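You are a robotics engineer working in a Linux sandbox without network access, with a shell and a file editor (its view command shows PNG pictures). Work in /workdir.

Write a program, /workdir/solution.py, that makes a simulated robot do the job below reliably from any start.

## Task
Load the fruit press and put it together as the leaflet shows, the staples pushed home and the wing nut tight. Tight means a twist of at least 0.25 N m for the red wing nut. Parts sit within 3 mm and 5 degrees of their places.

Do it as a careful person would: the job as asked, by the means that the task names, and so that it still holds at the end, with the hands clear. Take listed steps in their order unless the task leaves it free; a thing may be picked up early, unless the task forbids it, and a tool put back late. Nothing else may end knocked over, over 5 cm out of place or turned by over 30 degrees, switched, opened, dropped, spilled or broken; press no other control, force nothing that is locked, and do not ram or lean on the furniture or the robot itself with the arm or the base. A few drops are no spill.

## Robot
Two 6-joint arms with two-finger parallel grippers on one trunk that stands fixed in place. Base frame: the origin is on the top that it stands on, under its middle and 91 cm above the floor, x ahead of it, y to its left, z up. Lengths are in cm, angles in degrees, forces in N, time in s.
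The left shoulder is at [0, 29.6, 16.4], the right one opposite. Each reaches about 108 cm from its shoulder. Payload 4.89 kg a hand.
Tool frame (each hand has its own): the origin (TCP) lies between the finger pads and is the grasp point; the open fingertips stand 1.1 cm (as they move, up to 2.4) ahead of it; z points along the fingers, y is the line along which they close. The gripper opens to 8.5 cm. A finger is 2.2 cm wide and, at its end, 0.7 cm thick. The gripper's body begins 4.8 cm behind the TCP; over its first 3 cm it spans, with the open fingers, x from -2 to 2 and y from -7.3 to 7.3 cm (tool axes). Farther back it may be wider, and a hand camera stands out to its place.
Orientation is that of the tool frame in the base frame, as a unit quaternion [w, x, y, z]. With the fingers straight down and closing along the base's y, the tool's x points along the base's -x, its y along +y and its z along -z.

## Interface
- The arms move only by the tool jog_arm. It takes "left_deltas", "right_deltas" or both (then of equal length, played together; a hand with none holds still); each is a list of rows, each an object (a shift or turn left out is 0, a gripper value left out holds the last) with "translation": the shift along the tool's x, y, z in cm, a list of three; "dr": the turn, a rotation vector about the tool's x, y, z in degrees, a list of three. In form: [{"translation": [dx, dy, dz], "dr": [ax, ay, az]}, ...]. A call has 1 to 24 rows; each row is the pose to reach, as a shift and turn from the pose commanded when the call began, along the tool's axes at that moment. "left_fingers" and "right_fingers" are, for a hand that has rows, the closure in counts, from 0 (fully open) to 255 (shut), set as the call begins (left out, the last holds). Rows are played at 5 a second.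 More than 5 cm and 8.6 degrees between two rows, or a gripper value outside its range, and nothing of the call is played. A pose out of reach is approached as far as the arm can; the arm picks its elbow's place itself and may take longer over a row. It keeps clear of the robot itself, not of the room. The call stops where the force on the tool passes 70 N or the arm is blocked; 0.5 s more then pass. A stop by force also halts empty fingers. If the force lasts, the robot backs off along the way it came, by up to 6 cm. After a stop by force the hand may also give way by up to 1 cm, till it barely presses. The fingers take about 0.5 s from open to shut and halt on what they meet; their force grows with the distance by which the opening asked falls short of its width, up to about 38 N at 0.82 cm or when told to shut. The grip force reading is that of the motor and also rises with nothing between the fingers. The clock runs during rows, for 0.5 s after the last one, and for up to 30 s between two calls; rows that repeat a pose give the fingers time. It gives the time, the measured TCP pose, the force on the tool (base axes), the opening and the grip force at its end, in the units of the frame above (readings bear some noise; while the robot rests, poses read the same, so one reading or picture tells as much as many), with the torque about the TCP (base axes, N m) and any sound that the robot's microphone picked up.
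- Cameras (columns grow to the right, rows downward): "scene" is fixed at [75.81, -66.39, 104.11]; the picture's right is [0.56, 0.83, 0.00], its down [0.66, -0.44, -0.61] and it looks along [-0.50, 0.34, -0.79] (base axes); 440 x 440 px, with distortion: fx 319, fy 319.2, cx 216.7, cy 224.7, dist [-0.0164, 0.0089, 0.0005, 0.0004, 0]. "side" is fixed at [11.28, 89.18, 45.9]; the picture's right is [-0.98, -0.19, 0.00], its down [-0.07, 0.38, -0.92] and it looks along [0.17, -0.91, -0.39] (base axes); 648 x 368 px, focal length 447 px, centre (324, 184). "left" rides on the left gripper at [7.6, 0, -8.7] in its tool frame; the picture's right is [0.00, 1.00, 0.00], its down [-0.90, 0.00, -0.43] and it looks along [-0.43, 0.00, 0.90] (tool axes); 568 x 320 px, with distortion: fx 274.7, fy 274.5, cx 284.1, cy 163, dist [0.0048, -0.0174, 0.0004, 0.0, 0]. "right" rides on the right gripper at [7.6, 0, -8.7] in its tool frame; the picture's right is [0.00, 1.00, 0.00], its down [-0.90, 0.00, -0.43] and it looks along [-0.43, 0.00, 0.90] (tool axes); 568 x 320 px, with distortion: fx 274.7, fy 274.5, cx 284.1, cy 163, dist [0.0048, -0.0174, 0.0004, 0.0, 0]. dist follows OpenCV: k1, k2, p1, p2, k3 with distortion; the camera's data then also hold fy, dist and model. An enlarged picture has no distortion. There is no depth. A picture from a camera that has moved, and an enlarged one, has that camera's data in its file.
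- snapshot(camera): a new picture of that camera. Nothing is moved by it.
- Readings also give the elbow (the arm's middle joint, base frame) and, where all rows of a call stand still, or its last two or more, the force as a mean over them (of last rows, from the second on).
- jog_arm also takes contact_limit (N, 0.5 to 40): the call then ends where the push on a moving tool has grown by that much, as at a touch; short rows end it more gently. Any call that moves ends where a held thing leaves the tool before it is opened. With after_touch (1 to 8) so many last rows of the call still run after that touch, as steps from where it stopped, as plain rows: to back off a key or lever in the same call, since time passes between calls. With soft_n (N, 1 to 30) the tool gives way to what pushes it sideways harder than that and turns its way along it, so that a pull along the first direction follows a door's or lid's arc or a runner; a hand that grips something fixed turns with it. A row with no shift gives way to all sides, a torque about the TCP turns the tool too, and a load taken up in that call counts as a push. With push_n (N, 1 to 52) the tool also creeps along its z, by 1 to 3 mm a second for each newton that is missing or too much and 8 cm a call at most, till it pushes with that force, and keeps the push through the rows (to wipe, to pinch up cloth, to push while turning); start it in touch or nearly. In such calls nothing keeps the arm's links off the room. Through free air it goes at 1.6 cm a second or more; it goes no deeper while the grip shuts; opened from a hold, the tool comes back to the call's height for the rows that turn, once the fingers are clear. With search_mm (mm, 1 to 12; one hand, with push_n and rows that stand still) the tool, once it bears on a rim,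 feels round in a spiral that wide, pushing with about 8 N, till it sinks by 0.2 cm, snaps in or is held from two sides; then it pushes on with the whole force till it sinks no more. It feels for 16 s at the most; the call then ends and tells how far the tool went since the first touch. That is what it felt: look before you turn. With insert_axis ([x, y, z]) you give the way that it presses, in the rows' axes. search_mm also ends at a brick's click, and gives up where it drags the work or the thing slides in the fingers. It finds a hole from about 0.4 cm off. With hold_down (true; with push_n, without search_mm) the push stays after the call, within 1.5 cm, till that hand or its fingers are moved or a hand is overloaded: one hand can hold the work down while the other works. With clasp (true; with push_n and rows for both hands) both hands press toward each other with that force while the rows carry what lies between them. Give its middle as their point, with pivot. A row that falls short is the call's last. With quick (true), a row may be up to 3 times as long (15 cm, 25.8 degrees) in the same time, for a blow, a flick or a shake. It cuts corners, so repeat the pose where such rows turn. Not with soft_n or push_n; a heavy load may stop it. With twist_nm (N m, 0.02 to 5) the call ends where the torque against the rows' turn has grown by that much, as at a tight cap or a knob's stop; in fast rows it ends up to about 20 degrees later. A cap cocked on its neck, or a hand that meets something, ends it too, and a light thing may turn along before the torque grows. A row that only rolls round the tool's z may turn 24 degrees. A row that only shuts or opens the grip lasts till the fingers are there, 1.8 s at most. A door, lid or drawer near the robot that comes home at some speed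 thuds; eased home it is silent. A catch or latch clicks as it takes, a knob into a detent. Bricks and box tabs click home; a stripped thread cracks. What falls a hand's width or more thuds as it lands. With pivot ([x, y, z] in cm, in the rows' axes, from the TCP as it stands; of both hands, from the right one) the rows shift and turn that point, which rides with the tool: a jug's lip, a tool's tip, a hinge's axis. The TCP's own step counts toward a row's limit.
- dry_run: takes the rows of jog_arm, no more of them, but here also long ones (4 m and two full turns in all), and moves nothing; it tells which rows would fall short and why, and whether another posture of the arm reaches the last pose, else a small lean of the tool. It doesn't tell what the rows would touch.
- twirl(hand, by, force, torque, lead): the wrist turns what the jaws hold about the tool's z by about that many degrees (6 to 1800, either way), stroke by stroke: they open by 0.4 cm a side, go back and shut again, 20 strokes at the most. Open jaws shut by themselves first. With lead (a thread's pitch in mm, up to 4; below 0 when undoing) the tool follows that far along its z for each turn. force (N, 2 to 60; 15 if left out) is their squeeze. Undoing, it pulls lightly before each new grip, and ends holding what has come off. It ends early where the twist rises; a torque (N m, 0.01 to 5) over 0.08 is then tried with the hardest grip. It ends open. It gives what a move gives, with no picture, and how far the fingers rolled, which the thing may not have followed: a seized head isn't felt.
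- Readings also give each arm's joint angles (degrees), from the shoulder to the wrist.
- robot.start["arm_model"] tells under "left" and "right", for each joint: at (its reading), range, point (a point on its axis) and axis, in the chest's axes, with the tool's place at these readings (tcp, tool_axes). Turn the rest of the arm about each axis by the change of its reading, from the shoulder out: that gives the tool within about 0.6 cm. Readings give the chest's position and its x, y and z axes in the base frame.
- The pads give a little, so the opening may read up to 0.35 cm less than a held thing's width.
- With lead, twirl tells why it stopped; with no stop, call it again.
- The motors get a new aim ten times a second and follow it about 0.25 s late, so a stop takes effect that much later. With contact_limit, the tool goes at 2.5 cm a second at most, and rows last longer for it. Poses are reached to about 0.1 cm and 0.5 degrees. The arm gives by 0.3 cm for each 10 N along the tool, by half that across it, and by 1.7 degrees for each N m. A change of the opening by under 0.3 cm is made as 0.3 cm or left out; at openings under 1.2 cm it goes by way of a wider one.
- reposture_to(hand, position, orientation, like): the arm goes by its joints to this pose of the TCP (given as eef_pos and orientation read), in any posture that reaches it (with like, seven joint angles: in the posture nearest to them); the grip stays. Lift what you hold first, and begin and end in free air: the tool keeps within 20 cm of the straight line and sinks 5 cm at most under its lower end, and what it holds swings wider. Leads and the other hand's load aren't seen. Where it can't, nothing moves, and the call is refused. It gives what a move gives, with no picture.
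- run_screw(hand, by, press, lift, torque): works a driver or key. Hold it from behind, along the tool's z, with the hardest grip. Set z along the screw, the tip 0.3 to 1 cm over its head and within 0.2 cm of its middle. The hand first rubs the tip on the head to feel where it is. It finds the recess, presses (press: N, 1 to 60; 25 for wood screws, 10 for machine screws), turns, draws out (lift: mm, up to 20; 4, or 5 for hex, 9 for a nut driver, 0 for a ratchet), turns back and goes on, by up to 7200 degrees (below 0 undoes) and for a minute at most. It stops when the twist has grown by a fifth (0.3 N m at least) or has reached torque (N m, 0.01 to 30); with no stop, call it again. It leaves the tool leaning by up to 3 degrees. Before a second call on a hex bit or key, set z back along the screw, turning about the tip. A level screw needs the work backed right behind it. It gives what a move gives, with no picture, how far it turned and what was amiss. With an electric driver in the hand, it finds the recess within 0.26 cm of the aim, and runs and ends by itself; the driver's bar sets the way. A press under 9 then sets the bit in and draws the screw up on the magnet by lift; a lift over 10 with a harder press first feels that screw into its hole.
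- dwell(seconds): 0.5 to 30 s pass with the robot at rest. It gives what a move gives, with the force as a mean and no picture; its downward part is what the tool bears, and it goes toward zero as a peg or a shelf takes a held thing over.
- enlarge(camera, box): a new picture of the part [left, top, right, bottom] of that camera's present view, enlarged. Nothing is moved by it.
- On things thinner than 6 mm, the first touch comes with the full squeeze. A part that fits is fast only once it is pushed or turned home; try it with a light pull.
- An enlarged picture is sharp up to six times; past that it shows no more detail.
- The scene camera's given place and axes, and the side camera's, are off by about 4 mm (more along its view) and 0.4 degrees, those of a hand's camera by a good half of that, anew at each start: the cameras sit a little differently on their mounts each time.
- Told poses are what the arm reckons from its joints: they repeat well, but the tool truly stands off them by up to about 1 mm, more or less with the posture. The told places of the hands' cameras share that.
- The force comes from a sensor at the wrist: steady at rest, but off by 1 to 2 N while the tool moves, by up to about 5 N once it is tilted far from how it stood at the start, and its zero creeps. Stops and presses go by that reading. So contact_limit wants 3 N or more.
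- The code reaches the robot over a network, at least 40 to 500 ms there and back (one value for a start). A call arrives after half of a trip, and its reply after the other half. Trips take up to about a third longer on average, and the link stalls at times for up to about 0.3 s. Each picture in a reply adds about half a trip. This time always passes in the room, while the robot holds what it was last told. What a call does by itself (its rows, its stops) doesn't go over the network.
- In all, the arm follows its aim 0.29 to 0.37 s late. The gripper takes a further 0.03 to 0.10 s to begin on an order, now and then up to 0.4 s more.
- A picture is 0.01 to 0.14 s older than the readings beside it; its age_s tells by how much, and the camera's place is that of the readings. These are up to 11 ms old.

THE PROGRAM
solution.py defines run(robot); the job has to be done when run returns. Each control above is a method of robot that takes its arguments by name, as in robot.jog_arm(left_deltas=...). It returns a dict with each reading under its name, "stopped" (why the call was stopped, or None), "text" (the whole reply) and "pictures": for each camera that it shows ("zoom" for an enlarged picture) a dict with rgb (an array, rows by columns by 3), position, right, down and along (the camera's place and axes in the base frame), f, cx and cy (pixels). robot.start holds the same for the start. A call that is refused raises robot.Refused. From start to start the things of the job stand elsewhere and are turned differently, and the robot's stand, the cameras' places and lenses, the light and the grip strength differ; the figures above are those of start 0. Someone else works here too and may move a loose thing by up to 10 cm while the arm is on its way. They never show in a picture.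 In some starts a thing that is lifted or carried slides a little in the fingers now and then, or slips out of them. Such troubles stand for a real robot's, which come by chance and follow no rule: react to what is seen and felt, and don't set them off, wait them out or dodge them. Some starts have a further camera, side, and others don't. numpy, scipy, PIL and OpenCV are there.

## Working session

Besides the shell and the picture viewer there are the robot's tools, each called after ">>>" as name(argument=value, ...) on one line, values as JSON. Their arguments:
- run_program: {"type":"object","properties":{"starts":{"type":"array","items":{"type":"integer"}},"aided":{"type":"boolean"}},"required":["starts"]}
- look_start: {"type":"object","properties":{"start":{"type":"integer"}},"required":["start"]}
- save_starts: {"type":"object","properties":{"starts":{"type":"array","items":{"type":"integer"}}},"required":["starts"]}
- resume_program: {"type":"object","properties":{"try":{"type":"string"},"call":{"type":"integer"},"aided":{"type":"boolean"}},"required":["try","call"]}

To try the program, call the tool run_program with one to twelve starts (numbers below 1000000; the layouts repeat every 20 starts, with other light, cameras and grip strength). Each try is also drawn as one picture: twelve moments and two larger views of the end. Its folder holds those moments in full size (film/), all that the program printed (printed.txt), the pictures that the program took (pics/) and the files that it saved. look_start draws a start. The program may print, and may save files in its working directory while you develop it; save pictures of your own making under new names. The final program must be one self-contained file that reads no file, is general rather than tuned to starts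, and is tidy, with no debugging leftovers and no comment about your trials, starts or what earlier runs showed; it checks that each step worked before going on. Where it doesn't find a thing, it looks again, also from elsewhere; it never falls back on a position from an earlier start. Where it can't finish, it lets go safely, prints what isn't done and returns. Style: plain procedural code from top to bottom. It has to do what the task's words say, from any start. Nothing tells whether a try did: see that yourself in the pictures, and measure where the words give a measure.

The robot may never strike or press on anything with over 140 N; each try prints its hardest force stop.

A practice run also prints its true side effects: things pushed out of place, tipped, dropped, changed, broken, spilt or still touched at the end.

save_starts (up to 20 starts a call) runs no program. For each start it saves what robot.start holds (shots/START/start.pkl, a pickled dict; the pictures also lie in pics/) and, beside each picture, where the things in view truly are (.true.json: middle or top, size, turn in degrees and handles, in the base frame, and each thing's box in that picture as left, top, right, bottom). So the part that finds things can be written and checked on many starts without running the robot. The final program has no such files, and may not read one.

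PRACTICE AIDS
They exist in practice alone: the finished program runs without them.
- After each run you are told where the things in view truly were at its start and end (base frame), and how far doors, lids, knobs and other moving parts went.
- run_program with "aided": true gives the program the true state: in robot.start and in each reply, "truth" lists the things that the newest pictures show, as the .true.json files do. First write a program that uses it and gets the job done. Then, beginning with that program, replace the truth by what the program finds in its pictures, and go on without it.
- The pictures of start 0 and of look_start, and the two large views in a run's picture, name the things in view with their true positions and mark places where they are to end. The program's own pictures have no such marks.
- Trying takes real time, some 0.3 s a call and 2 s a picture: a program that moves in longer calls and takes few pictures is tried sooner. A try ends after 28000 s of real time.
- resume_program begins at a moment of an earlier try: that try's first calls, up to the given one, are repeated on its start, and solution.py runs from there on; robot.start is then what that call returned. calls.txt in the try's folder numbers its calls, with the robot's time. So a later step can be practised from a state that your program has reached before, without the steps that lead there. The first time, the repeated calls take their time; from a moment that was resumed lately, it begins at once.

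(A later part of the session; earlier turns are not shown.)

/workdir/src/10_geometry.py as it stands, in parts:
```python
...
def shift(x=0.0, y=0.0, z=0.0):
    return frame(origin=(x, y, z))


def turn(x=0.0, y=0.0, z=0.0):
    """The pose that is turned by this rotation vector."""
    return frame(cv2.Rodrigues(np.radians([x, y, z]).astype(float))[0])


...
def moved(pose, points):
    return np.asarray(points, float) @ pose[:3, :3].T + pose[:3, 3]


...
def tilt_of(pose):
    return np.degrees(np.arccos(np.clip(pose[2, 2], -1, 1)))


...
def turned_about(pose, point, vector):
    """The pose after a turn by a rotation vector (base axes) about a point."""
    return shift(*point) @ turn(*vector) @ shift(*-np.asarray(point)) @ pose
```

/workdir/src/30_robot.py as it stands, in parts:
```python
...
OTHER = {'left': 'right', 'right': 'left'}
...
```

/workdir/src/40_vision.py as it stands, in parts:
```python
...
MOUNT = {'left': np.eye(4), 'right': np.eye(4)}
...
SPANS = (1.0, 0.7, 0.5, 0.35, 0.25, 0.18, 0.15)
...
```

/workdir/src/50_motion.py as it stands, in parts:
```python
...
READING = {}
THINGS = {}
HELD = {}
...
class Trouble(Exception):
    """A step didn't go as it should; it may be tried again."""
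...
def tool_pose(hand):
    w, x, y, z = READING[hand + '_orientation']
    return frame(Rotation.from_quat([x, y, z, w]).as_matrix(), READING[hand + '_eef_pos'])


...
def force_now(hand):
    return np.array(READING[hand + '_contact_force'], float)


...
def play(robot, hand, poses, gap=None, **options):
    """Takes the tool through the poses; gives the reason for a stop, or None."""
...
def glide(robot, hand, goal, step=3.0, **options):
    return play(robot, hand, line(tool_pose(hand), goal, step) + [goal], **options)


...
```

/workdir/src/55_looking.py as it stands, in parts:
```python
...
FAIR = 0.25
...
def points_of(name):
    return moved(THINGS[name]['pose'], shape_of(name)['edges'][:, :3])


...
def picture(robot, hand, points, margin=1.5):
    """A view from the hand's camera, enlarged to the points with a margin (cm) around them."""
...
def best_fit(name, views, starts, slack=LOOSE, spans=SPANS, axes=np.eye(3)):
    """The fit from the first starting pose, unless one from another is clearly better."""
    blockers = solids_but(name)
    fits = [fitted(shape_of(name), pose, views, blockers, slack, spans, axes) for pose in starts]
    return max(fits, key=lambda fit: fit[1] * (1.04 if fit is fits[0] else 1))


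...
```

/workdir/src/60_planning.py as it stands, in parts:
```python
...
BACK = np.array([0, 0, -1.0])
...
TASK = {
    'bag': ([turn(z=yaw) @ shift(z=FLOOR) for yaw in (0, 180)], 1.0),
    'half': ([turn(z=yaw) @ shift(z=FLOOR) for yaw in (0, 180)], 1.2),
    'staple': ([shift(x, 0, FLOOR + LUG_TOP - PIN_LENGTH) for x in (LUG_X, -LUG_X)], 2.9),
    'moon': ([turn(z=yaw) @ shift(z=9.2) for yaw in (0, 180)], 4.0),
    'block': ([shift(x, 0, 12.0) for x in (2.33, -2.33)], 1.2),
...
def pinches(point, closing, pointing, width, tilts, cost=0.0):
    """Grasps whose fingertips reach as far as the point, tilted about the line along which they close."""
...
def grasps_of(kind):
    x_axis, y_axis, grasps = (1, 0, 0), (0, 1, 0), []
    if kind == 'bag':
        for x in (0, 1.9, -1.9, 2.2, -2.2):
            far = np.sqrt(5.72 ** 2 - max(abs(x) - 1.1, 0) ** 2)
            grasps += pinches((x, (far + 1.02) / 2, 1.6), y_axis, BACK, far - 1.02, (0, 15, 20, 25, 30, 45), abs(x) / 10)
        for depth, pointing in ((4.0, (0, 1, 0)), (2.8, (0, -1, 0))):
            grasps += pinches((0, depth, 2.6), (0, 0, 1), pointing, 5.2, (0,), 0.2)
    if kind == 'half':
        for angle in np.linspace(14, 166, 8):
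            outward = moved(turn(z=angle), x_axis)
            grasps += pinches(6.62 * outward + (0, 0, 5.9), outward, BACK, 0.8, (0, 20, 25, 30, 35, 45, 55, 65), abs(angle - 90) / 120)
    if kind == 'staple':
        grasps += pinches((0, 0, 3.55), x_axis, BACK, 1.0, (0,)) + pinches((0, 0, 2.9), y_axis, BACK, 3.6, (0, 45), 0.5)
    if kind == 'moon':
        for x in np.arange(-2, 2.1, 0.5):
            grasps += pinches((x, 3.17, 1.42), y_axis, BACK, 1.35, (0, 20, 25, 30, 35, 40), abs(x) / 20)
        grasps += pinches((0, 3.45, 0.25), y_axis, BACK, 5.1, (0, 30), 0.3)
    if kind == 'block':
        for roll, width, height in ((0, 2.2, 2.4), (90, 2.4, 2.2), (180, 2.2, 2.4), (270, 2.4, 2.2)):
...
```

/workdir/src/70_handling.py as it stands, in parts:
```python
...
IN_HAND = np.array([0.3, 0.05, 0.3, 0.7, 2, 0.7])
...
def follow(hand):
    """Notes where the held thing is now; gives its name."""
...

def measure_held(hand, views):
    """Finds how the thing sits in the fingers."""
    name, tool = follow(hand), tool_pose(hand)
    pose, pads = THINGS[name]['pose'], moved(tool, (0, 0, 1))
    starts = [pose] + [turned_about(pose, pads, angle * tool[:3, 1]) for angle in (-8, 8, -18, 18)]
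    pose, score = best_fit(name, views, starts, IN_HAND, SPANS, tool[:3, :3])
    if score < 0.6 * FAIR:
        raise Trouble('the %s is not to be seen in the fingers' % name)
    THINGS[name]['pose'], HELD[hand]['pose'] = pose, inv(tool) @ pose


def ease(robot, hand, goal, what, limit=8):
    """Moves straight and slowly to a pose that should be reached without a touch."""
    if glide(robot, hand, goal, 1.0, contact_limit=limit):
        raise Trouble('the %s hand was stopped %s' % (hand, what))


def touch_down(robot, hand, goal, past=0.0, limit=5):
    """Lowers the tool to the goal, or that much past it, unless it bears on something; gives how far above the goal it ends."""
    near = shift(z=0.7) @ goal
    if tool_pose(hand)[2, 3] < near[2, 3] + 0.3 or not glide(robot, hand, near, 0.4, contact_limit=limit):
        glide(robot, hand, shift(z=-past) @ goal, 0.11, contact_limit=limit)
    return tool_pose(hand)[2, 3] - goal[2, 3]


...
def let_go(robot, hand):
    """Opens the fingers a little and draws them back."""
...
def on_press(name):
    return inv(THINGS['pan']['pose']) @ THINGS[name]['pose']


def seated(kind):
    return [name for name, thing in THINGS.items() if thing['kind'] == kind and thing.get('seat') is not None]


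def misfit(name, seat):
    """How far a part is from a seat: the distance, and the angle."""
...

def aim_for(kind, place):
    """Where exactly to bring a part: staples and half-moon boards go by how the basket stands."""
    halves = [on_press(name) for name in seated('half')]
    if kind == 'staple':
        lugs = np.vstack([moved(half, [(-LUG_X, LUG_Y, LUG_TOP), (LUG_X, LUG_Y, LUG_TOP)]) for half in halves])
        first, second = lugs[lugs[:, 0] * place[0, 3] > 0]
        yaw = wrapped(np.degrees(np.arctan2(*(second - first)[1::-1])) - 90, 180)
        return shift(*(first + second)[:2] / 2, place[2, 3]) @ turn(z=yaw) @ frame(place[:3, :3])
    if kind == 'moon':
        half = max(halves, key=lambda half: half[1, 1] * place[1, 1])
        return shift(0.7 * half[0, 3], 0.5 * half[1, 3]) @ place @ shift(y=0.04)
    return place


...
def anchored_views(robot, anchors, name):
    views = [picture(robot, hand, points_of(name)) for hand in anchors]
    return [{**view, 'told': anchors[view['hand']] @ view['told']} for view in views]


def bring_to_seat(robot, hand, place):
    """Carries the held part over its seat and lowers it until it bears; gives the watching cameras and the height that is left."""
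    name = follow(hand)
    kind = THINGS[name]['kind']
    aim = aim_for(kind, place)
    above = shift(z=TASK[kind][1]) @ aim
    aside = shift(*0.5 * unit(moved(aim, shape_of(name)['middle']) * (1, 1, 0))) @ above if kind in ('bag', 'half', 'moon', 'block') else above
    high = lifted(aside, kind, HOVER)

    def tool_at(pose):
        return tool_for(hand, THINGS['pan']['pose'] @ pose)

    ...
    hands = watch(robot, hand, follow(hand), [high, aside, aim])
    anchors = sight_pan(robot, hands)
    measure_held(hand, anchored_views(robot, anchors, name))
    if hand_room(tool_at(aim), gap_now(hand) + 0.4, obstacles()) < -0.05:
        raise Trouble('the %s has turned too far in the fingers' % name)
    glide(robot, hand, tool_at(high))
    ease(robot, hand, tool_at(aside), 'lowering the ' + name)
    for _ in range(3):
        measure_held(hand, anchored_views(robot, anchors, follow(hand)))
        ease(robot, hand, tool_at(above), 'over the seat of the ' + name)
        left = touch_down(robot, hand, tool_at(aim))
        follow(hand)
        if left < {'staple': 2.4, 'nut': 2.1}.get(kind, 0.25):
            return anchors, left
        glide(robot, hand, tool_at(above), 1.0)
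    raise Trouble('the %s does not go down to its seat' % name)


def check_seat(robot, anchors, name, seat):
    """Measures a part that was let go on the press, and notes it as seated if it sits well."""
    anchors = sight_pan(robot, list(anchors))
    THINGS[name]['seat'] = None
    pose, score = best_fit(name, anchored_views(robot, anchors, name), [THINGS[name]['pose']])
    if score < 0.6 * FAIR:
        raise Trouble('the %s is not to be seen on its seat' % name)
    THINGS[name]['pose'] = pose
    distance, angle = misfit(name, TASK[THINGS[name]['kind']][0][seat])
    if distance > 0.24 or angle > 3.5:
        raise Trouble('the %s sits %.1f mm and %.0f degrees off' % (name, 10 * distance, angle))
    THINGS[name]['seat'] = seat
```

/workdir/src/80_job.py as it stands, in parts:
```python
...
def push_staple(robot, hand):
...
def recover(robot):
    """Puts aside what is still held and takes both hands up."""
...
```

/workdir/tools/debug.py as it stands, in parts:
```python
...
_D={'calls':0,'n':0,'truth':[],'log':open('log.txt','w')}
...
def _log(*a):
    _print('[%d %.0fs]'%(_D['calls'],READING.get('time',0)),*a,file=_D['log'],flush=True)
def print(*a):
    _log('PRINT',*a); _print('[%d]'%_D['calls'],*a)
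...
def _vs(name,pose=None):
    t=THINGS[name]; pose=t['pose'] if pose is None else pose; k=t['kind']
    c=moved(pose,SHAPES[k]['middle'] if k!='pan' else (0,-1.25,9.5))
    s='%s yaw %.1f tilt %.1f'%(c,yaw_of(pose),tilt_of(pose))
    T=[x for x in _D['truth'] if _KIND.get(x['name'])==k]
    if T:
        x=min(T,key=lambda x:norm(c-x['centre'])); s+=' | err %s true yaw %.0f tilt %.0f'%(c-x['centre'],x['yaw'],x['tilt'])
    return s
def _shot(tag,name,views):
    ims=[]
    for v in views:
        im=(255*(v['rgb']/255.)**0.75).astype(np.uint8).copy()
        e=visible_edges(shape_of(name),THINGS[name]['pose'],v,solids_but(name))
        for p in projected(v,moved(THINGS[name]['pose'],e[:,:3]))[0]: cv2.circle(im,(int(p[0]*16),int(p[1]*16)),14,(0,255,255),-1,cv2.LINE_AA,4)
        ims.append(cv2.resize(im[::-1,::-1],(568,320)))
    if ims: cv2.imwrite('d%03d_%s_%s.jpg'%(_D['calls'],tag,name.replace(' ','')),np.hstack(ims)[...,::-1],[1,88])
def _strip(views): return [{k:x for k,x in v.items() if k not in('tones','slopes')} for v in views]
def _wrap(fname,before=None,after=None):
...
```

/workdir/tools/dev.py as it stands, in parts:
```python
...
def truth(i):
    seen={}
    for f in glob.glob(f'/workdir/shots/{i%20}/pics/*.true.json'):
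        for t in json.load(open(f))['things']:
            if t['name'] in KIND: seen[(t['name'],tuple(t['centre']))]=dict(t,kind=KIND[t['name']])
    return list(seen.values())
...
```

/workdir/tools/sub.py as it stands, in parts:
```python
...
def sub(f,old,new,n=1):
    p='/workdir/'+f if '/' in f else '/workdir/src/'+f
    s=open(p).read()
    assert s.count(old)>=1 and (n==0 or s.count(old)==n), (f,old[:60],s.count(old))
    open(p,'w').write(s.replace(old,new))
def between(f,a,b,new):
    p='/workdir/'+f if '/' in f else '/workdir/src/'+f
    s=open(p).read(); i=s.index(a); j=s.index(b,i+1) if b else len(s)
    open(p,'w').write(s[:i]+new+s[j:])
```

```bash
cd /workdir && cat src/80_job.py tools/debug.py tools/mk.sh tools/dev.py tools/j.py tools/sub.py; cat /tmp/only.py; ls runs
```

```text
# ---------------------------------------------------------------- the job

def push_staple(robot, hand):
    name = follow(hand)
    for force in (10, 18, 28, 40):
        play(robot, hand, [tool_pose(hand)] * 6, push_n=force)
        follow(hand)
        print('   push', force, 'z %.2f' % (on_press(name)[2, 3] - 9.27), force_now(hand), READING['text'][-200:].replace('\n', ' ') if force == 10 else '', READING.get('sound'))
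        _shot('push', name, [picture(robot, OTHER[hand], np.vstack([points_of(n) for n in seated('half') + [name]]))])
    let_go(robot, hand)


def turning_room(hand, tool):
    """How far the wrist can turn clockwise from this pose."""
    joints = joints_for(hand, tool)
    return -1.0 if joints is None or abs(joints[5]) > 168 else 168 - SIDE[hand] * joints[5]


def twist_now(hand):
    return READING[hand + '_torque'][2]


def roll(robot, hand, angle, step, **options):
    """Turns the tool about its own axis; clockwise, seen from above, for an angle over 0."""
    count = int(np.ceil(abs(angle) / step))
    return play(robot, hand, [tool_pose(hand) @ turn(z=angle * (i + 1) / count) for i in range(count)], **options)


def regrip_nut(robot, hand):
    """Lets go of the nut, turns the wrist back above its wings and takes it again."""
    name, grasp = follow(hand), HELD[hand]['grasp']
    origin = HELD.pop(hand)['origin']
    set_fingers(robot, hand, grasp['width'] + 0.7)
    glide(robot, hand, shift(z=3.2) @ tool_pose(hand), 1.6)
    pose, score = best_fit(name, [picture(robot, hand, points_of(name))], [THINGS[name]['pose']], np.array([0.02, 0.02, 0.05, 0.01, 0.01, 20]))
    THINGS[name]['pose'] = shift(*THINGS['pan']['pose'][:2, 3], pose[2, 3]) @ turn(z=yaw_of(pose))
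    print('   nut', '%.2f' % score, on_press(name)[:3, 3], inv(THINGS['pan']['pose']) @ pose[:, 3], '%.0f' % yaw_of(pose))
    grasp = max(GRASPS['nut'], key=lambda grasp: turning_room(hand, THINGS[name]['pose'] @ grasp['pose']))
    tool = THINGS[name]['pose'] @ grasp['pose']
    roll(robot, hand, turning_room(hand, tool_pose(hand)) - turning_room(hand, tool), 22)
    glide(robot, hand, shift(z=2.8) @ tool)
    ease(robot, hand, tool, 'on its way to the nut')
    set_fingers(robot, hand, 0)
    HELD[hand] = {'name': name, 'grasp': grasp, 'pose': inv(tool_pose(hand)) @ THINGS[name]['pose'], 'origin': origin}


def run_nut_down(robot, hand):
    for stroke in range(3 if not seated('washer') else 14):
        stopped = roll(robot, hand, turning_room(hand, tool_pose(hand)), 8, push_n=5, twist_nm=0.2)
        name = follow(hand)
        print('   stroke', stroke, 'z %.2f' % on_press(name)[2, 3], force_now(hand), READING[hand + '_torque'], 'gap %.2f' % gap_now(hand), (stopped or '')[:50], READING.get('sound'))
        if stopped and on_press(name)[2, 3] < 17.5:
            for i in range(25):
                roll(robot, hand, 2, 1)
                print('    t', READING[hand + '_torque'], force_now(hand), '%.1f' % yaw_of(tool_pose(hand) @ DOWN))
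                if abs(twist_now(hand)) > 0.45 or turning_room(hand, tool_pose(hand)) < 2:
                    break
            if abs(twist_now(hand)) > 0.45:
                break
        regrip_nut(robot, hand)
    let_go(robot, hand)


def install(robot, name):
    """Brings one part to a free seat of its kind."""
    kind = THINGS[name]['kind']
    free = [seat for seat in range(len(TASK[kind][0])) if seat not in [THINGS[other]['seat'] for other in seated(kind)]]
    places = [(seat, TASK[kind][0][seat] @ like) for seat in free for like in likes_of(kind)]
    for _ in range(3):
        views = examine(robot, name)
        goals, grasps = [THINGS['pan']['pose'] @ place for _, place in places], takeable(name, THINGS[name]['pose'])
        move = plan_move(name, THINGS[name]['pose'], grasps, goals)
        if move:
            break
        detour = plan_detour(name, grasps, goals)
        if not detour:
            raise Trouble('there is no way to take the %s' % name)
        take(robot, name, detour, views)
        set_down(robot, detour['hand'], detour['goal'])
    else:
        raise Trouble('the %s cannot be taken so that it reaches its seat' % name)
    hand, (seat, place) = move['hand'], next(entry for entry, goal in zip(places, goals) if goal is move['goal'])
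    take(robot, name, move, views)
    anchors, _ = bring_to_seat(robot, hand, place)
    {'staple': push_staple, 'nut': run_nut_down}.get(kind, let_go)(robot, hand)
    check_seat(robot, anchors, name, seat)


def recover(robot):
    """Puts aside what is still held and takes both hands up."""
    for hand in list(HELD):
        if holds(hand):
            name = follow(hand)
            kind = THINGS[name]['kind']
            height = HOVER if norm(on_press(name)[:2, 3]) < 16 else 11
            glide(robot, hand, tool_for(hand, lifted(THINGS[name]['pose'], kind, height)), 1.0)
            set_down(robot, hand, HELD[hand]['origin'])
        HELD.pop(hand, None)
    for hand in SIDE:
        if tool_pose(hand)[2, 3] < 22:
            set_fingers(robot, hand, min(gap_now(hand) + 0.6, OPEN))
            withdraw(robot, hand)


def build(robot):
    """Works through the leaflet; gives what is left undone."""
    surveys, stale = READING.get('surveys', 0), 'pan' not in THINGS
    for kind, (seats, _) in TASK.items():
        troubles = 0
        while len(seated(kind)) < len(seats):
            try:
                if stale:
                    surveys += 1
                    survey(robot, surveys - 1)
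                    stale = False
                loose = [name for name, thing in THINGS.items() if thing['kind'] == kind and name not in seated(kind)]
                if not loose:
                    raise Lost('a %s is not to be seen' % kind)
                install(robot, max(loose, key=lambda name: ('seat' in THINGS[name], THINGS[name]['score'])))
            except Trouble as trouble:
                print(trouble)
                troubles += 1
                stale = stale or isinstance(trouble, Lost)
                recover(robot)
                if troubles > 3:
                    return kind
    return None


def run(robot):
    begin(robot)
    READING['tried'] = []
    undone = build(robot)
    print('left undone from the %s on' % undone if undone else 'the press is put together')


# ================================================================ DEBUG (never in the final program)
import pickle as _pk, time as _tm, os as _os, traceback as _tb
np.set_printoptions(precision=2, suppress=True, linewidth=200)
_KIND={'fruit press pan':'pan','press basket half':'half','basket staple':'staple','apple pulp bag':'bag','half moon board':'moon','pressing block':'block','pressure plate':'plate','brass thrust washer':'washer','red wing nut':'nut'}
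_D={'calls':0,'n':0,'truth':[],'log':open('log.txt','w')}
_print=print
def _log(*a):
    _print('[%d %.0fs]'%(_D['calls'],READING.get('time',0)),*a,file=_D['log'],flush=True)
def print(*a):
    _log('PRINT',*a); _print('[%d]'%_D['calls'],*a)
class _Proxy:
    def __init__(s,r): s.r=r; s.start=r.start; s.Refused=r.Refused
    def __getattr__(s,k):
        def f(**kw):
            _D['calls']+=1
            out=getattr(s.r,k)(**kw)
            if out.get('truth'): _D['truth']=out['truth']
            if out.get('stopped'):
                h='left' if 'left_deltas' in kw else 'right'
                _log('STOP',h,out['stopped'][:70],'F',out[h+'_contact_force'],'T',out[h+'_torque'],'gap',out[h+'_finger_gap'])
            return out
        return f
def _vs(name,pose=None):
    t=THINGS[name]; pose=t['pose'] if pose is None else pose; k=t['kind']
    c=moved(pose,SHAPES[k]['middle'] if k!='pan' else (0,-1.25,9.5))
    s='%s yaw %.1f tilt %.1f'%(c,yaw_of(pose),tilt_of(pose))
    T=[x for x in _D['truth'] if _KIND.get(x['name'])==k]
    if T:
        x=min(T,key=lambda x:norm(c-x['centre'])); s+=' | err %s true yaw %.0f tilt %.0f'%(c-x['centre'],x['yaw'],x['tilt'])
    return s
def _shot(tag,name,views):
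    ims=[]
    for v in views:
        im=(255*(v['rgb']/255.)**0.75).astype(np.uint8).copy()
        e=visible_edges(shape_of(name),THINGS[name]['pose'],v,solids_but(name))
        for p in projected(v,moved(THINGS[name]['pose'],e[:,:3]))[0]: cv2.circle(im,(int(p[0]*16),int(p[1]*16)),14,(0,255,255),-1,cv2.LINE_AA,4)
        ims.append(cv2.resize(im[::-1,::-1],(568,320)))
    if ims: cv2.imwrite('d%03d_%s_%s.jpg'%(_D['calls'],tag,name.replace(' ','')),np.hstack(ims)[...,::-1],[1,88])
def _strip(views): return [{k:x for k,x in v.items() if k not in('tones','slopes')} for v in views]
def _wrap(fname,before=None,after=None):
    f=globals()[fname]
    def g(*a,**k):
        if before: before(*a,**k)
        try: r=f(*a,**k)
        except Trouble:
            if after and fname in('measure_held',): _shot('FAIL',HELD[a[0]]['name'],a[1])
            raise
        if after: after(r,*a,**k)
        return r
    globals()[fname]=g
def _state(*a):
    _pk.dump((THINGS,HELD,MOUNT,{k:READING[k] for k in READING if k in('calibrated','tried','surveys')},_D['calls']),open('state%d.pkl'%_D['calls'],'wb'))
    _log('=== state',*a[1:])
def _bf(r,name,views,*a,**k): _D['last']=(name,views,r[1])
_wrap('best_fit',after=_bf)
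_wrap('install',before=_state)
_wrap('take_stock',before=lambda views,*a:_pk.dump((_strip(views),THINGS,MOUNT,_D['truth']),open('survey%d.pkl'%_D['calls'],'wb')),
      after=lambda r,*a:[_log('stock',n,'%.2f'%t.get('score',0),_vs(n)) for n,t in THINGS.items() if t['kind']!='holder'])
_wrap('calibrate',after=lambda r,*a:_log('mount',*['%s %s %s'%(h,M[:3,3],rotation_vector(M)) for h,M in MOUNT.items()]))
def _ex(r,robot,name): _log('examine',name,len(r),'%.2f'%THINGS[name]['score'],_vs(name)); _shot('ex',name,r)
_wrap('examine',after=_ex)
_wrap('agreement',after=lambda r,name,view:(_log('agreement %.2f'%r),r<0.3 and _shot('agree',name,[view])))
def _tk(robot,name,m,views):
    g=m['grasp']; _log('take',name,m['hand'],m['parking'],'tip',moved(g['pose'],(0,0,fingertip(g['width']))),'tilt %.0f'%(180-tilt_of(m['goal']@g['pose'])),'open %.1f'%g['opening'])
_wrap('take',before=_tk)
def _mh(r,hand,views):
    n=HELD[hand]['name']; d=HELD[hand]['pose']@HELD[hand]['grasp']['pose']
    _log('held',n,len(views),'%.2f'%_D['last'][2],'gap %.2f'%gap_now(hand),'slip',d[:3,3],rotation_vector(d),_vs(n)); _shot('held',n,views)
_wrap('measure_held',after=_mh)
_wrap('sight_pan',after=lambda r,*a:_log('pan',_vs('pan'),*['%s %s'%(h,(M@THINGS['pan']['pose']-THINGS['pan']['pose'])[:3,3]) for h,M in r.items()]))
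_wrap('touch_down',after=lambda r,robot,hand,*a:_log('touch %.2f'%r,force_now(hand)))
def _mf(r,name,seat): _log('seat',name,'%.2f'%_D['last'][2],'off %.2f %.1f'%r,on_press(name)[:3,3],_vs(name)); _shot('seat',name,_D['last'][1])
_wrap('misfit',after=_mf)
_wrap('plan_detour',after=lambda r,name,*a:_log('detour',name,r and (r['hand'],r['goal'][:3,3])))
_seated=seated
def seated(kind):
    import sys
    if kind in globals().get('SKIP',[]) and sys._getframe(1).f_code.co_name=='build': return [0,1]
    return _seated(kind)
_travel=travel
def travel(robot,hand,goal,gap=None):
    try: _travel(robot,hand,goal,gap)
    except Trouble:
        _log('travel failed',joints_now(hand),joints_for(hand,goal),(goal-tool_pose(hand))[:3,3],READING['text'][:300].replace('\n',' ')); raise
_run,_begin=run,begin
def begin(robot):
    _begin(robot)
    for t in robot.start.get('truth',[]):
        for c,kinds in globals().get('ONLY',{}).items():
            if t['name']=='fruit press pan' and norm(np.array(t['centre'][:2])-c)<0.15: globals()['SKIP']=[k for k in TASK if k not in kinds]
    if RESUME:
        T,H,M,R,c=_pk.load(open(RESUME,'rb')); THINGS.update(T); HELD.update(H); MOUNT.update(M); READING.update(R); _D['calls']=c
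def run(robot):
    try: _run(_Proxy(robot))
    except Exception: _log(_tb.format_exc()); _print(_tb.format_exc()[-700:])
    _log('cpu %.0f'%_tm.process_time())
#!/bin/bash
# mk.sh [state.pkl] [extra.py]: debug build
cd /workdir
if [ -n "$1" ] && [ "$1" != "-" ]; then echo "RESUME='/workdir/$1'" > /tmp/res.py; else echo "RESUME=None" > /tmp/res.py; fi
python3 tools/build.py tools/debug.py /tmp/res.py $2 && python3 -m pyflakes solution.py 2>/dev/null | head; python3 -m py_compile solution.py
import glob, json, pickle, sys, time, os
sys.path.insert(0,'/workdir/tools')
from mont import montage
for _f in sorted(glob.glob('/workdir/src/[0-9]*.py')):
    exec(compile(open(_f).read(), _f, 'exec'))
np.set_printoptions(precision=2, suppress=True, linewidth=170)
KIND={'fruit press pan':'pan','press basket half':'half','basket staple':'staple','apple pulp bag':'bag','half moon board':'moon','pressing block':'block','pressure plate':'plate','brass thrust washer':'washer','red wing nut':'nut','fruit press leaflet':'leaflet'}
def truth(i):
    seen={}
    for f in glob.glob(f'/workdir/shots/{i%20}/pics/*.true.json'):
        for t in json.load(open(f))['things']:
            if t['name'] in KIND: seen[(t['name'],tuple(t['centre']))]=dict(t,kind=KIND[t['name']])
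    return list(seen.values())
def true_pose(t):
    R=turn(z=t['yaw']); m=SHAPES[t['kind']]['middle'] if t['kind']!='pan' else np.array([0,-1.25,9.5])
    return shift(*t['centre'])@R@shift(*-m)
def load(path,hand=None):
    z=pickle.load(open(path,'rb'))
    return view_of(z,hand or ('left' if 'left' in os.path.basename(path) else 'right'))
def overlay(view,items,k=2,gam=0.7,blockers=(),crop=None):
    im=cv2.resize((255*(view['rgb']/255.)**gam).astype(np.uint8),None,fx=k,fy=k,interpolation=cv2.INTER_CUBIC)
    allp=[]
    for shape,pose in items:
        e=visible_edges(shape,pose,view,blockers)
        px=(projected(view,moved(pose,e[:,:3]))[0]+0.5)*k-0.5; allp.append(px)
        for p in px: cv2.circle(im,(int(p[0]*16),int(p[1]*16)),14,(0,255,255),-1,cv2.LINE_AA,4)
    if crop and len(np.vstack(allp)):
        p=np.vstack(allp); lo=np.maximum(p.min(0)-crop,0).astype(int); hi=(p.max(0)+crop).astype(int); im=im[lo[1]:hi[1],lo[0]:hi[0]]
    return im[::-1,::-1].copy()
SHOULDER.update(left=np.array([6,42,16.4]),right=np.array([6,-42,16.4]))
def free_mask(view):
    free=np.ones(view['rgb'].shape[:2],np.float32)
    tool=view['told']@inv(CAMERA)
    g=gripper_shape(OPEN); pts=g['edges'][:,:3]
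    for planes in g['solids'][3:-1]:
        p=pts[np.abs(depth_outside(planes,pts))<0.02]
        if len(p): cv2.fillConvexPoly(free,cv2.convexHull(projected(view,moved(tool,p))[0].astype(np.int32)),0)
    return cv2.erode(free,np.ones((9,9)))
def survey_views(s):
    V=[load(f'runs/006_start{s}/{h}{j}.pkl') for h in ('left','right') for j in range(5)]
    for v in V: v['free']=free_mask(v)
    return V,[load(f'runs/006_start{s}/{h}{j}_pan.pkl') for h in ('left','right') for j in (1,2,4)]
STARTS=[0,1,3,4,5,6,8,9,10,12,13,14]
"""j.py RUN scale n1 n2...: stacks debug overlays into v/a.png"""
import sys,glob,cv2,numpy as np
ims=[cv2.imread(f) for n in sys.argv[3:] for f in sorted(glob.glob('/workdir/runs/%s/d%03d_*.jpg'%(sys.argv[1],int(n))))]
w=max(i.shape[1] for i in ims)
im=np.vstack([np.pad(i,((0,2),(0,w-i.shape[1]),(0,0))) for i in ims]); k=float(sys.argv[2])
cv2.imwrite('/workdir/v/a.png',cv2.resize(im,None,fx=k,fy=k,interpolation=cv2.INTER_AREA))
"""sub(file, old, new): exact single replacement in a source file"""
def sub(f,old,new,n=1):
    p='/workdir/'+f if '/' in f else '/workdir/src/'+f
    s=open(p).read()
    assert s.count(old)>=1 and (n==0 or s.count(old)==n), (f,old[:60],s.count(old))
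    open(p,'w').write(s.replace(old,new))
def between(f,a,b,new):
    p='/workdir/'+f if '/' in f else '/workdir/src/'+f
    s=open(p).read(); i=s.index(a); j=s.index(b,i+1) if b else len(s)
    open(p,'w').write(s[:i]+new+s[j:])
ONLY={(37.7, 0.3): ['half', 'staple'], (35.0, -1.5): ['half', 'staple'], (37.7, 2.1): ['nut']}
002_start0
003_start0
004_start0
005_start0
006_start0
006_start1
006_start10
006_start12
006_start13
006_start14
006_start3
006_start4
006_start5
006_start6
006_start8
006_start9
007_start11
007_start4
008_start0
009_start21
009_start22
009_start32
```

```bash
cd /workdir && grep -v stock runs/009_start32/log.txt | cut -c1-230 | head -60; ls runs/009_start32 | head -80 | tr '\n' ' '; ls runs/009_start32/pics | wc -l; ls runs/007_start4 runs/007_start11 | head -30
```

```text
[61 156s] mount left [-0.08  0.02 -0.11] [-0.18  0.06 -0.09] right [-0.    0.21  0.35] [ 0.04  0.02 -0.09]
[61 156s] === state half 1
[65 179s] examine half 1 2 0.78 [56.42 40.26  3.2 ] yaw -55.6 tilt 90.1 | err [ 0.02 -0.04 -0.1 ] true yaw -67 tilt 90
[65 179s] take half 1 left 60 tip [-5.38  3.86  6.36] tilt 25 open 2.6
[68 187s] agreement 0.67
[74 201s] held half 1 1 0.26 gap 0.92 slip [ 0.08 -0.07 -0.25] [ 0.34  0.76 -0.28] [56.53 40.32 14.71] yaw -55.8 tilt 91.0 | err [-0.07  0.02 -0.29] true yaw -65 tilt 90
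[81 216s] pan [34.84 -1.48  9.5 ] yaw -90.3 tilt 0.0 | err [-0.16  0.02 -0.  ] true yaw -90 tilt 0 left [0.08 0.04 0.  ] right [-0.02 -0.01  0.01]
[83 216s] held half 1 2 0.48 gap 0.92 slip [ 0.29  0.03 -0.37] [ 1.37  0.18 -0.39] [40.14 -1.45 25.87] yaw -90.2 tilt 1.3 | err [0.04 0.15 0.17] true yaw -96 tilt 2
[87 228s] held half 1 2 0.43 gap 0.92 slip [ 0.6   0.11 -0.22] [ 1.81 -1.15 -0.12] [40.21 -1.32  9.34] yaw -90.6 tilt 1.5 | err [0.01 0.28 0.04] true yaw -96 tilt 1
[90 235s] touch 0.04 [-1.6 -1.2  0.6]
[94 239s] pan [34.77 -1.54  9.5 ] yaw -90.1 tilt 0.0 | err [-0.23 -0.04 -0.  ] true yaw -90 tilt 0 left [0.03 0.01 0.  ] right [-0.05 -0.04  0.03]
[96 239s] seat half 1 0.75 off 0.35 5.0 [ 0.18 -0.14  4.33] [39.77 -1.87  8.4 ] yaw -94.0 tilt 3.2 | err [-0.13  0.03 -0.  ] true yaw -94 tilt 3
[96 239s] PRINT the half 1 sits 3.5 mm and 5 degrees off
[98 246s] === state half 1
[104 260s] examine half 1 2 0.71 [39.87 -1.91  8.45] yaw -94.3 tilt 3.1 | err [-0.03 -0.01  0.05] true yaw -94 tilt 3
[104 260s] take half 1 left 60 tip [-1.25  6.5   6.28] tilt 20 open 2.6
[109 275s] agreement 0.54
[115 287s] held half 1 1 0.49 gap 0.88 slip [0.21 0.03 0.19] [ 0.34 -0.44  0.13] [39.82 -1.75 15.18] yaw -94.6 tilt 3.3 | err [ 0.02 -0.15 -0.32] true yaw -99 tilt 5
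[120 297s] pan [34.89 -1.49  9.5 ] yaw -90.2 tilt 0.0 | err [-0.11  0.01 -0.  ] true yaw -90 tilt 0 left [-0.01 -0.   -0.  ] right [-0.01  0.    0.01]
[122 297s] held half 1 2 0.48 gap 0.88 slip [ 0.2   0.1  -0.11] [ 0.95 -0.06  1.15] [40.15 -1.36 26.03] yaw -91.4 tilt 0.4 | err [ 0.05  0.04 -0.07] true yaw -94 tilt 1
[126 309s] held half 1 2 0.58 gap 0.88 slip [ 0.16  0.11 -0.04] [ 1.6  -0.07  2.36] [40.31 -1.53  9.43] yaw -91.5 tilt 0.1 | err [ 0.01  0.07 -0.07] true yaw -93 tilt 1
[129 316s] touch 0.01 [-1.7 -0.4  2. ]
[133 320s] pan [34.8 -1.5  9.5] yaw -90.4 tilt 0.0 | err [-0.2  0.  -0. ] true yaw -90 tilt 0 left [ 0.01 -0.   -0.01] right [-0.03  0.01 -0.01]
[135 320s] seat half 1 0.72 off 0.25 3.3 [ 0.19 -0.13  4.31] [39.8  -1.72  8.39] yaw -92.0 tilt 2.8 | err [ 0.   -0.02 -0.01] true yaw -92 tilt 3
[135 320s] PRINT the half 1 sits 2.5 mm and 3 degrees off
[137 327s] === state half 1
[142 340s] examine half 1 2 0.73 [39.85 -1.76  8.47] yaw -92.1 tilt 3.1 | err [ 0.05 -0.06  0.07] true yaw -92 tilt 3
[142 340s] take half 1 right 60 tip [1.25 6.5  6.28] tilt 20 open 2.6
[145 355s] agreement 0.66
[151 366s] held half 1 1 0.38 gap 0.88 slip [-0.32 -0.01  0.04] [ 0.55  8.39 -0.17] [39.89 -1.46 15.53] yaw -92.2 tilt 6.6 | err [0.19 0.44 0.13] true yaw -88 tilt 3
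[156 376s] pan [34.84 -1.57  9.5 ] yaw -89.9 tilt 0.0 | err [-0.16 -0.07 -0.  ] true yaw -90 tilt 0 right [-0.02 -0.    0.02] left [0.04 0.01 0.04]
[158 376s] held half 1 2 0.50 gap 0.88 slip [-0.23  0.07 -0.06] [ 1.31  0.45 -1.48] [40.14 -2.15 25.72] yaw -88.7 tilt 7.9 | err [ 0.04 -0.15  0.02] true yaw -86 tilt 7
[162 388s] held half 1 2 0.75 gap 0.88 slip [-0.12  0.14  0.1 ] [ 2.57  0.78 -3.18] [40.31 -1.43  9.28] yaw -88.2 tilt 0.5 | err [ 0.01 -0.13 -0.12] true yaw -88 tilt 1
[165 395s] touch 0.04 [ 0.   0.2 -1.3]
[169 400s] pan [34.84 -1.58  9.5 ] yaw -89.9 tilt 0.0 | err [-0.16 -0.08 -0.  ] true yaw -90 tilt 0 right [-0.05 -0.01  0.01] left [0.03 0.01 0.02]
[171 400s] seat half 1 0.74 off 0.13 0.6 [ 0.07 -0.03  3.89] [39.78 -1.61  8.12] yaw -89.4 tilt 0.3 | err [-0.02 -0.11 -0.18] true yaw -89 tilt 0
[171 400s] === state half 2
[176 416s] examine half 2 2 0.69 [34.82 30.96  5.41] yaw -86.7 tilt 0.1 | err [ 0.02 -0.04 -0.09] true yaw -87 tilt 0
[176 416s] take half 2 left 60 tip [1.25 6.5  6.28] tilt 20 open 2.6
[178 421s] agreement 0.57
[184 433s] held half 2 1 0.42 gap 0.84 slip [-0.37  0.03 -0.03] [-0.47  0.71 -0.01] [34.79 30.69 15.24] yaw -87.0 tilt 1.1 | err [ 0.19 -0.11 -0.16] true yaw -83 tilt 1
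[191 452s] pan [34.88 -1.52  9.5 ] yaw -90.0 tilt 0.0 | err [-0.12 -0.02 -0.  ] true yaw -90 tilt 0 left [ 0.    0.01 -0.  ] right [-0.   -0.01  0.01]
[193 452s] held half 2 2 0.61 gap 0.84 slip [-0.2   0.08 -0.12] [ 0.47 -0.87 -0.59] [32.01 -1.58 25.9 ] yaw 91.1 tilt 1.6 | err [-0.19  0.02  0.  ] true yaw 94 tilt 2
[197 464s] held half 2 2 0.60 gap 0.84 slip [-0.16  0.14 -0.01] [ 1.1  -1.61 -1.53] [31.93 -1.35  9.33] yaw 91.0 tilt 0.7 | err [-0.17  0.05 -0.07] true yaw 93 tilt 1
[200 471s] touch 0.11 [-2.4  1.4  2.2]
[204 475s] pan [34.89 -1.54  9.5 ] yaw -89.8 tilt 0.0 | err [-0.11 -0.04 -0.  ] true yaw -90 tilt 0 left [ 0.    0.02 -0.  ] right [ 0.   -0.02  0.  ]
[206 475s] seat half 2 0.70 off 0.13 4.0 [0.08 0.17 4.29] [32.39 -1.63  8.34] yaw 92.1 tilt 3.5 | err [-0.11 -0.03 -0.06] true yaw 92 tilt 3
[206 475s] PRINT the half 2 sits 1.3 mm and 4 degrees off
[208 482s] === state half 2
[214 497s] examine half 2 2 0.70 [32.49 -1.64  8.45] yaw 92.3 tilt 2.8 | err [-0.01 -0.04  0.05] true yaw 92 tilt 3
[214 497s] take half 2 left 60 tip [1.25 6.5  6.28] tilt 20 open 2.6
[219 514s] agreement 0.40
[225 526s] held half 2 1 0.42 gap 0.88 slip [-0.32  0.05 -0.16] [ 0.32  0.55 -0.13] [32.5  -1.33 15.49] yaw 92.0 tilt 3.7 | err [-0.2   0.07 -0.01] true yaw 96 tilt 5
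[231 538s] pan [34.89 -1.52  9.5 ] yaw -90.0 tilt 0.0 | err [-0.11 -0.02 -0.  ] true yaw -90 tilt 0 left [0.01 0.01 0.  ] right [-0.01 -0.01  0.02]
[233 538s] held half 2 2 0.62 gap 0.88 slip [-0.13  0.1  -0.1 ] [ 1.24 -0.48 -0.77] [31.95 -1.52 25.79] yaw 91.1 tilt 1.0 | err [-0.15 -0.02 -0.01] true yaw 94 tilt 1
[237 550s] held half 2 2 0.61 gap 0.88 slip [-0.1   0.15 -0.04] [ 1.78 -0.82 -2.07] [31.97 -1.54  9.42] yaw 91.0 tilt 0.3 | err [-0.13  0.06 -0.08] true yaw 93 tilt 1
[240 556s] touch 0.11 [-3.2  0.6  2.6]
[244 561s] pan [34.9  -1.54  9.5 ] yaw -89.9 tilt 0.0 | err [-0.1  -0.04 -0.  ] true yaw -90 tilt 0 left [-0.    0.02 -0.  ] right [ 0.   -0.02  0.01]
[246 561s] seat half 2 0.70 off 0.17 4.1 [0.15 0.24 4.31] [32.46 -1.68  8.35] yaw 91.9 tilt 3.6 | err [-0.14 -0.08 -0.05] true yaw 91 tilt 3
[246 561s] PRINT the half 2 sits 1.7 mm and 4 degrees off
calls.txt d065_ex_half1.jpg d074_held_half1.jpg d083_held_half1.jpg d087_held_half1.jpg d096_seat_half1.jpg d104_ex_half1.jpg d115_held_half1.jpg d122_held_half1.jpg d126_held_half1.jpg d135_seat_half1.jpg d142_ex_half1.jpg d151_held_half1.jpg d158_held_half1.jpg d162_held_half1.jpg d171_seat_half1.jpg d176_ex_half2.jpg d184_held_half2.jpg d193_held_half2.jpg d197_held_half2.jpg d206_seat_half2.jpg d214_ex_half2.jpg d225_held_half2.jpg d233_held_half2.jpg d237_held_half2.jpg d246_seat_half2.jpg film film.png log.txt pics printed.txt solution.py state137.pkl state171.pkl state208.pkl state61.pkl state98.pkl survey35.pkl survey61.pkl 200
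runs/007_start11:
calls.txt
film
film.png
pics
printed.txt
solution.py
views.pkl

runs/007_start4:
calls.txt
film
film.png
pics
printed.txt
solution.py
views.pkl
```

View /workdir/start0/pics/000_scene.png

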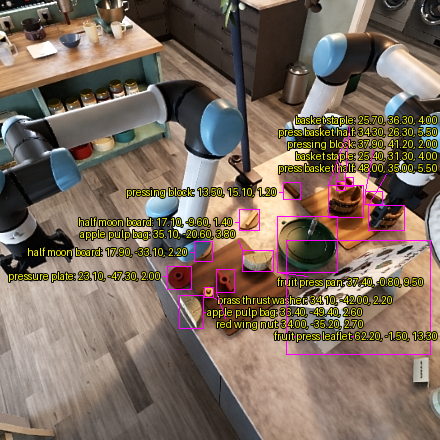

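```bash
cd /workdir && python3 tools/j.py 009_start32 1.3 184 197 206
```

```text
(no output)
```

View /workdir/v/a.png

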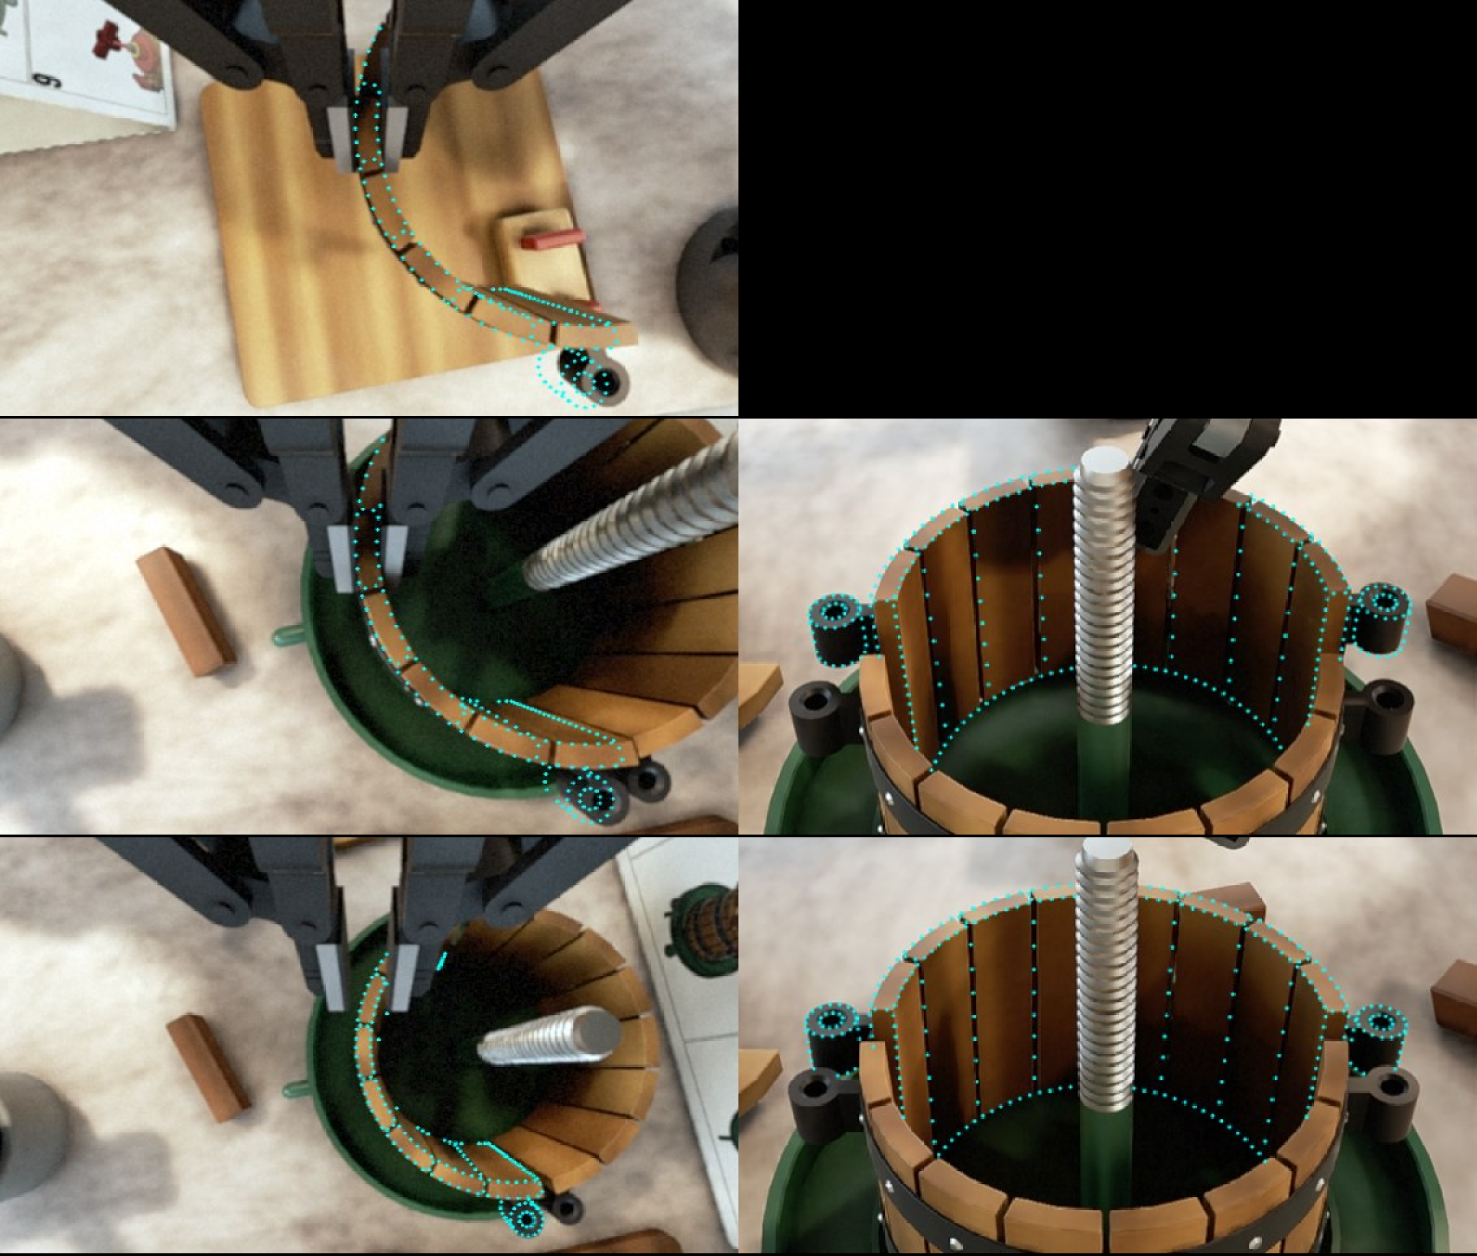

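```bash
cd /workdir && df -h . | tail -1 && cat > /tmp/e1.py <<'EOF'
exec(open('/workdir/tools/sub.py').read())
sub('60_planning.py',"""        for angle in np.linspace(14, 166, 8):
            outward = moved(turn(z=angle), x_axis)
            grasps += pinches(6.62 * outward + (0, 0, 5.9), outward, BACK, 0.8,""","""        for angle in np.linspace(17.5, 162.5, 6):
            outward = moved(turn(z=angle), x_axis)
            grasps += pinches(6.55 * outward + (0, 0, 5.9), outward, BACK, 0.85,""")
between('70_handling.py','def measure_held','def ease','''def measure_held(hand, views):
    """Finds how the thing sits in the fingers."""
    name, tool = follow(hand), tool_pose(hand)
    pose, pads = THINGS[name]['pose'], moved(tool, (0, 0, 1))
    starts, slack = [pose] + [turned_about(pose, pads, angle * tool[:3, 1]) for angle in (-8, 8, -18, 18)], IN_HAND
    if THINGS[name]['kind'] == 'half':
        starts, slack = starts + [pose @ turn(z=yaw) for yaw in (-4, 4, -8, 8)], IN_HAND * (1.5, 3, 1.5, 3, 1.5, 4)
    pose, score = best_fit(name, views, starts, slack, SPANS, tool[:3, :3])
    if score < 0.6 * FAIR:
        raise Trouble('the %s is not to be seen in the fingers' % name)
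    THINGS[name]['pose'], HELD[hand]['pose'] = pose, inv(tool) @ pose


''')
between('70_handling.py',"    for _ in range(3):\n        measure_held(hand, anch",'def check_seat','''    measure_held(hand, anchored_views(robot, anchors, follow(hand)))
    for _ in range(4):
        ease(robot, hand, tool_at(above), 'over the seat of the ' + name)
        left = touch_down(robot, hand, tool_at(aim))
        if kind in ('staple', 'nut'):
            return anchors
        measure_held(hand, anchored_views(robot, anchors, follow(hand)))
        if left < 0.25 and sits_well(name, aim, 0.7):
            return anchors
        above = shift(z=min(TASK[kind][1], left + 0.8)) @ aim
        glide(robot, hand, shift(z=0.7) @ tool_pose(hand), 0.7)
    raise Trouble('the %s does not go down to its seat' % name)


''')
sub('70_handling.py','''def aim_for(''','''def sits_well(name, seat, share=1.0):
    """Whether a part is well within what is allowed, or within that share of it."""
    distance, angle = misfit(name, seat)
    level = min(tilt_of(on_press(name)), 180 - tilt_of(on_press(name))) < 2.0
    return distance < 0.24 * share and angle < 3.5 * share and (level or THINGS[name]['kind'] != 'half')


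def aim_for(''')
sub('70_handling.py','''    distance, angle = misfit(name, TASK[THINGS[name]['kind']][0][seat])
    if distance > 0.24 or angle > 3.5:
        raise Trouble('the %s sits %.1f mm and %.0f degrees off' % (name, 10 * distance, angle))
''','''    if not sits_well(name, TASK[THINGS[name]['kind']][0][seat]):
        raise Trouble('the %s does not sit well' % name)
''')
sub('70_handling.py',"gives the watching cameras and the height that is left.","gives the watching cameras.")
sub('80_job.py',"anchors, _ = bring","anchors = bring")
between('80_job.py','def push_staple','def turning_room','''def push_staple(robot, hand):
    name = follow(hand)

    def tell(tag):
        follow(hand)
        print('   push', tag, 'z %.2f' % (on_press(name)[2, 3] - 9.27), force_now(hand), READING.get('sound'))
        _log(_vs(name), '|', *[_vs(n) for n in seated('half')], READING['stopped'])
        _shot('push', name, [picture(robot, OTHER[hand], np.vstack([points_of(n) for n in seated('half') + [name]]))])

    tell('touch')
    if on_press(name)[2, 3] - 9.27 > 1.9:
        play(robot, hand, [tool_pose(hand)] * 6, push_n=10, search_mm=3)
        _log(READING['text'][:1500])
        tell('search')
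    for force in (10, 18, 28, 40):
        play(robot, hand, [tool_pose(hand)] * 8, push_n=force)
        tell(force)
    let_go(robot, hand)


''')
sub('80_job.py','''                stale = stale or isinstance(trouble, Lost)
                recover(robot)
                if troubles > 3:
                    return kind
''','''                stale = stale or isinstance(trouble, Lost)
                recover(robot)
                if troubles > 3 or kind in ('staple', 'nut') and troubles > 1:
                    if kind in ('half', 'bag'):
                        return kind
                    break
''')
EOF
python3 /tmp/e1.py && cat >> tools/debug.py <<'EOF'
def _dump(tag,name,views,**k):
    vs=[{**v,'rgb':cv2.imencode('.png',v['rgb'])[1]} for v in _strip(views)]
    _pk.dump(dict(name=name,views=vs,things=THINGS,held=HELD,mount=MOUNT,truth=_D['truth'],reading={a:b for a,b in READING.items() if a not in('text','truth')},**k),open('f%03d_%s.pkl'%(_D['calls'],tag),'wb'))
_wrap('measure_held',before=lambda hand,views:hand in HELD and _dump('held',HELD[hand]['name'],views,hand=hand))
def _bf0(name,views,starts,*a,**k):
    import sys
    c=sys._getframe(2).f_code.co_name
    if c in('examine','check_seat','sight_pan','regrip_nut'): _dump(c,name,views,starts=starts)
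_wrap('best_fit',before=_bf0)
EOF
tools/mk.sh - && sed -n 1,30p tools/build.py; ls shots; python3 - <<'EOF'
exec(open('/workdir/tools/dev.py').read())
for i in range(20):
    T=truth(i); print(i,len(T),' '.join('%s:%d'%(t['kind'],t['tilt']) for t in T if t['tilt']>3 and t['kind']!='leaflet'))
EOF
```

```text
/dev/vda        252G  2.1G   80G   3% /
"""build.py [extra files...]: concatenates src/NN_*.py and the extras into solution.py"""
import glob, sys
open('/workdir/solution.py','w').write(''.join(open(f).read() for f in sorted(glob.glob('/workdir/src/[0-9]*.py'))+sys.argv[1:]).rstrip()+'\n')
0
1
10
11
12
13
14
15
16
17
18
19
2
3
4
5
6
7
8
9
0 15 moon:8 block:17 plate:11
1 15 half:16
2 15 bag:8 block:10
3 15 half:7 bag:31 plate:17
4 15 block:12 moon:8 block:90
5 15 half:11 bag:9 moon:15 plate:14
6 15 half:9 plate:8
7 15 block:10 plate:12
8 15 half:33 block:11
9 15 bag:12 moon:21 plate:10
10 15 block:90 plate:10
11 15 half:7
12 15 half:90 block:18
13 15 half:90 bag:8
14 15 block:12
15 15 half:7 block:10 plate:14
16 15 plate:10
17 15 plate:12
18 15 moon:9 plate:9
19 15 half:8
```

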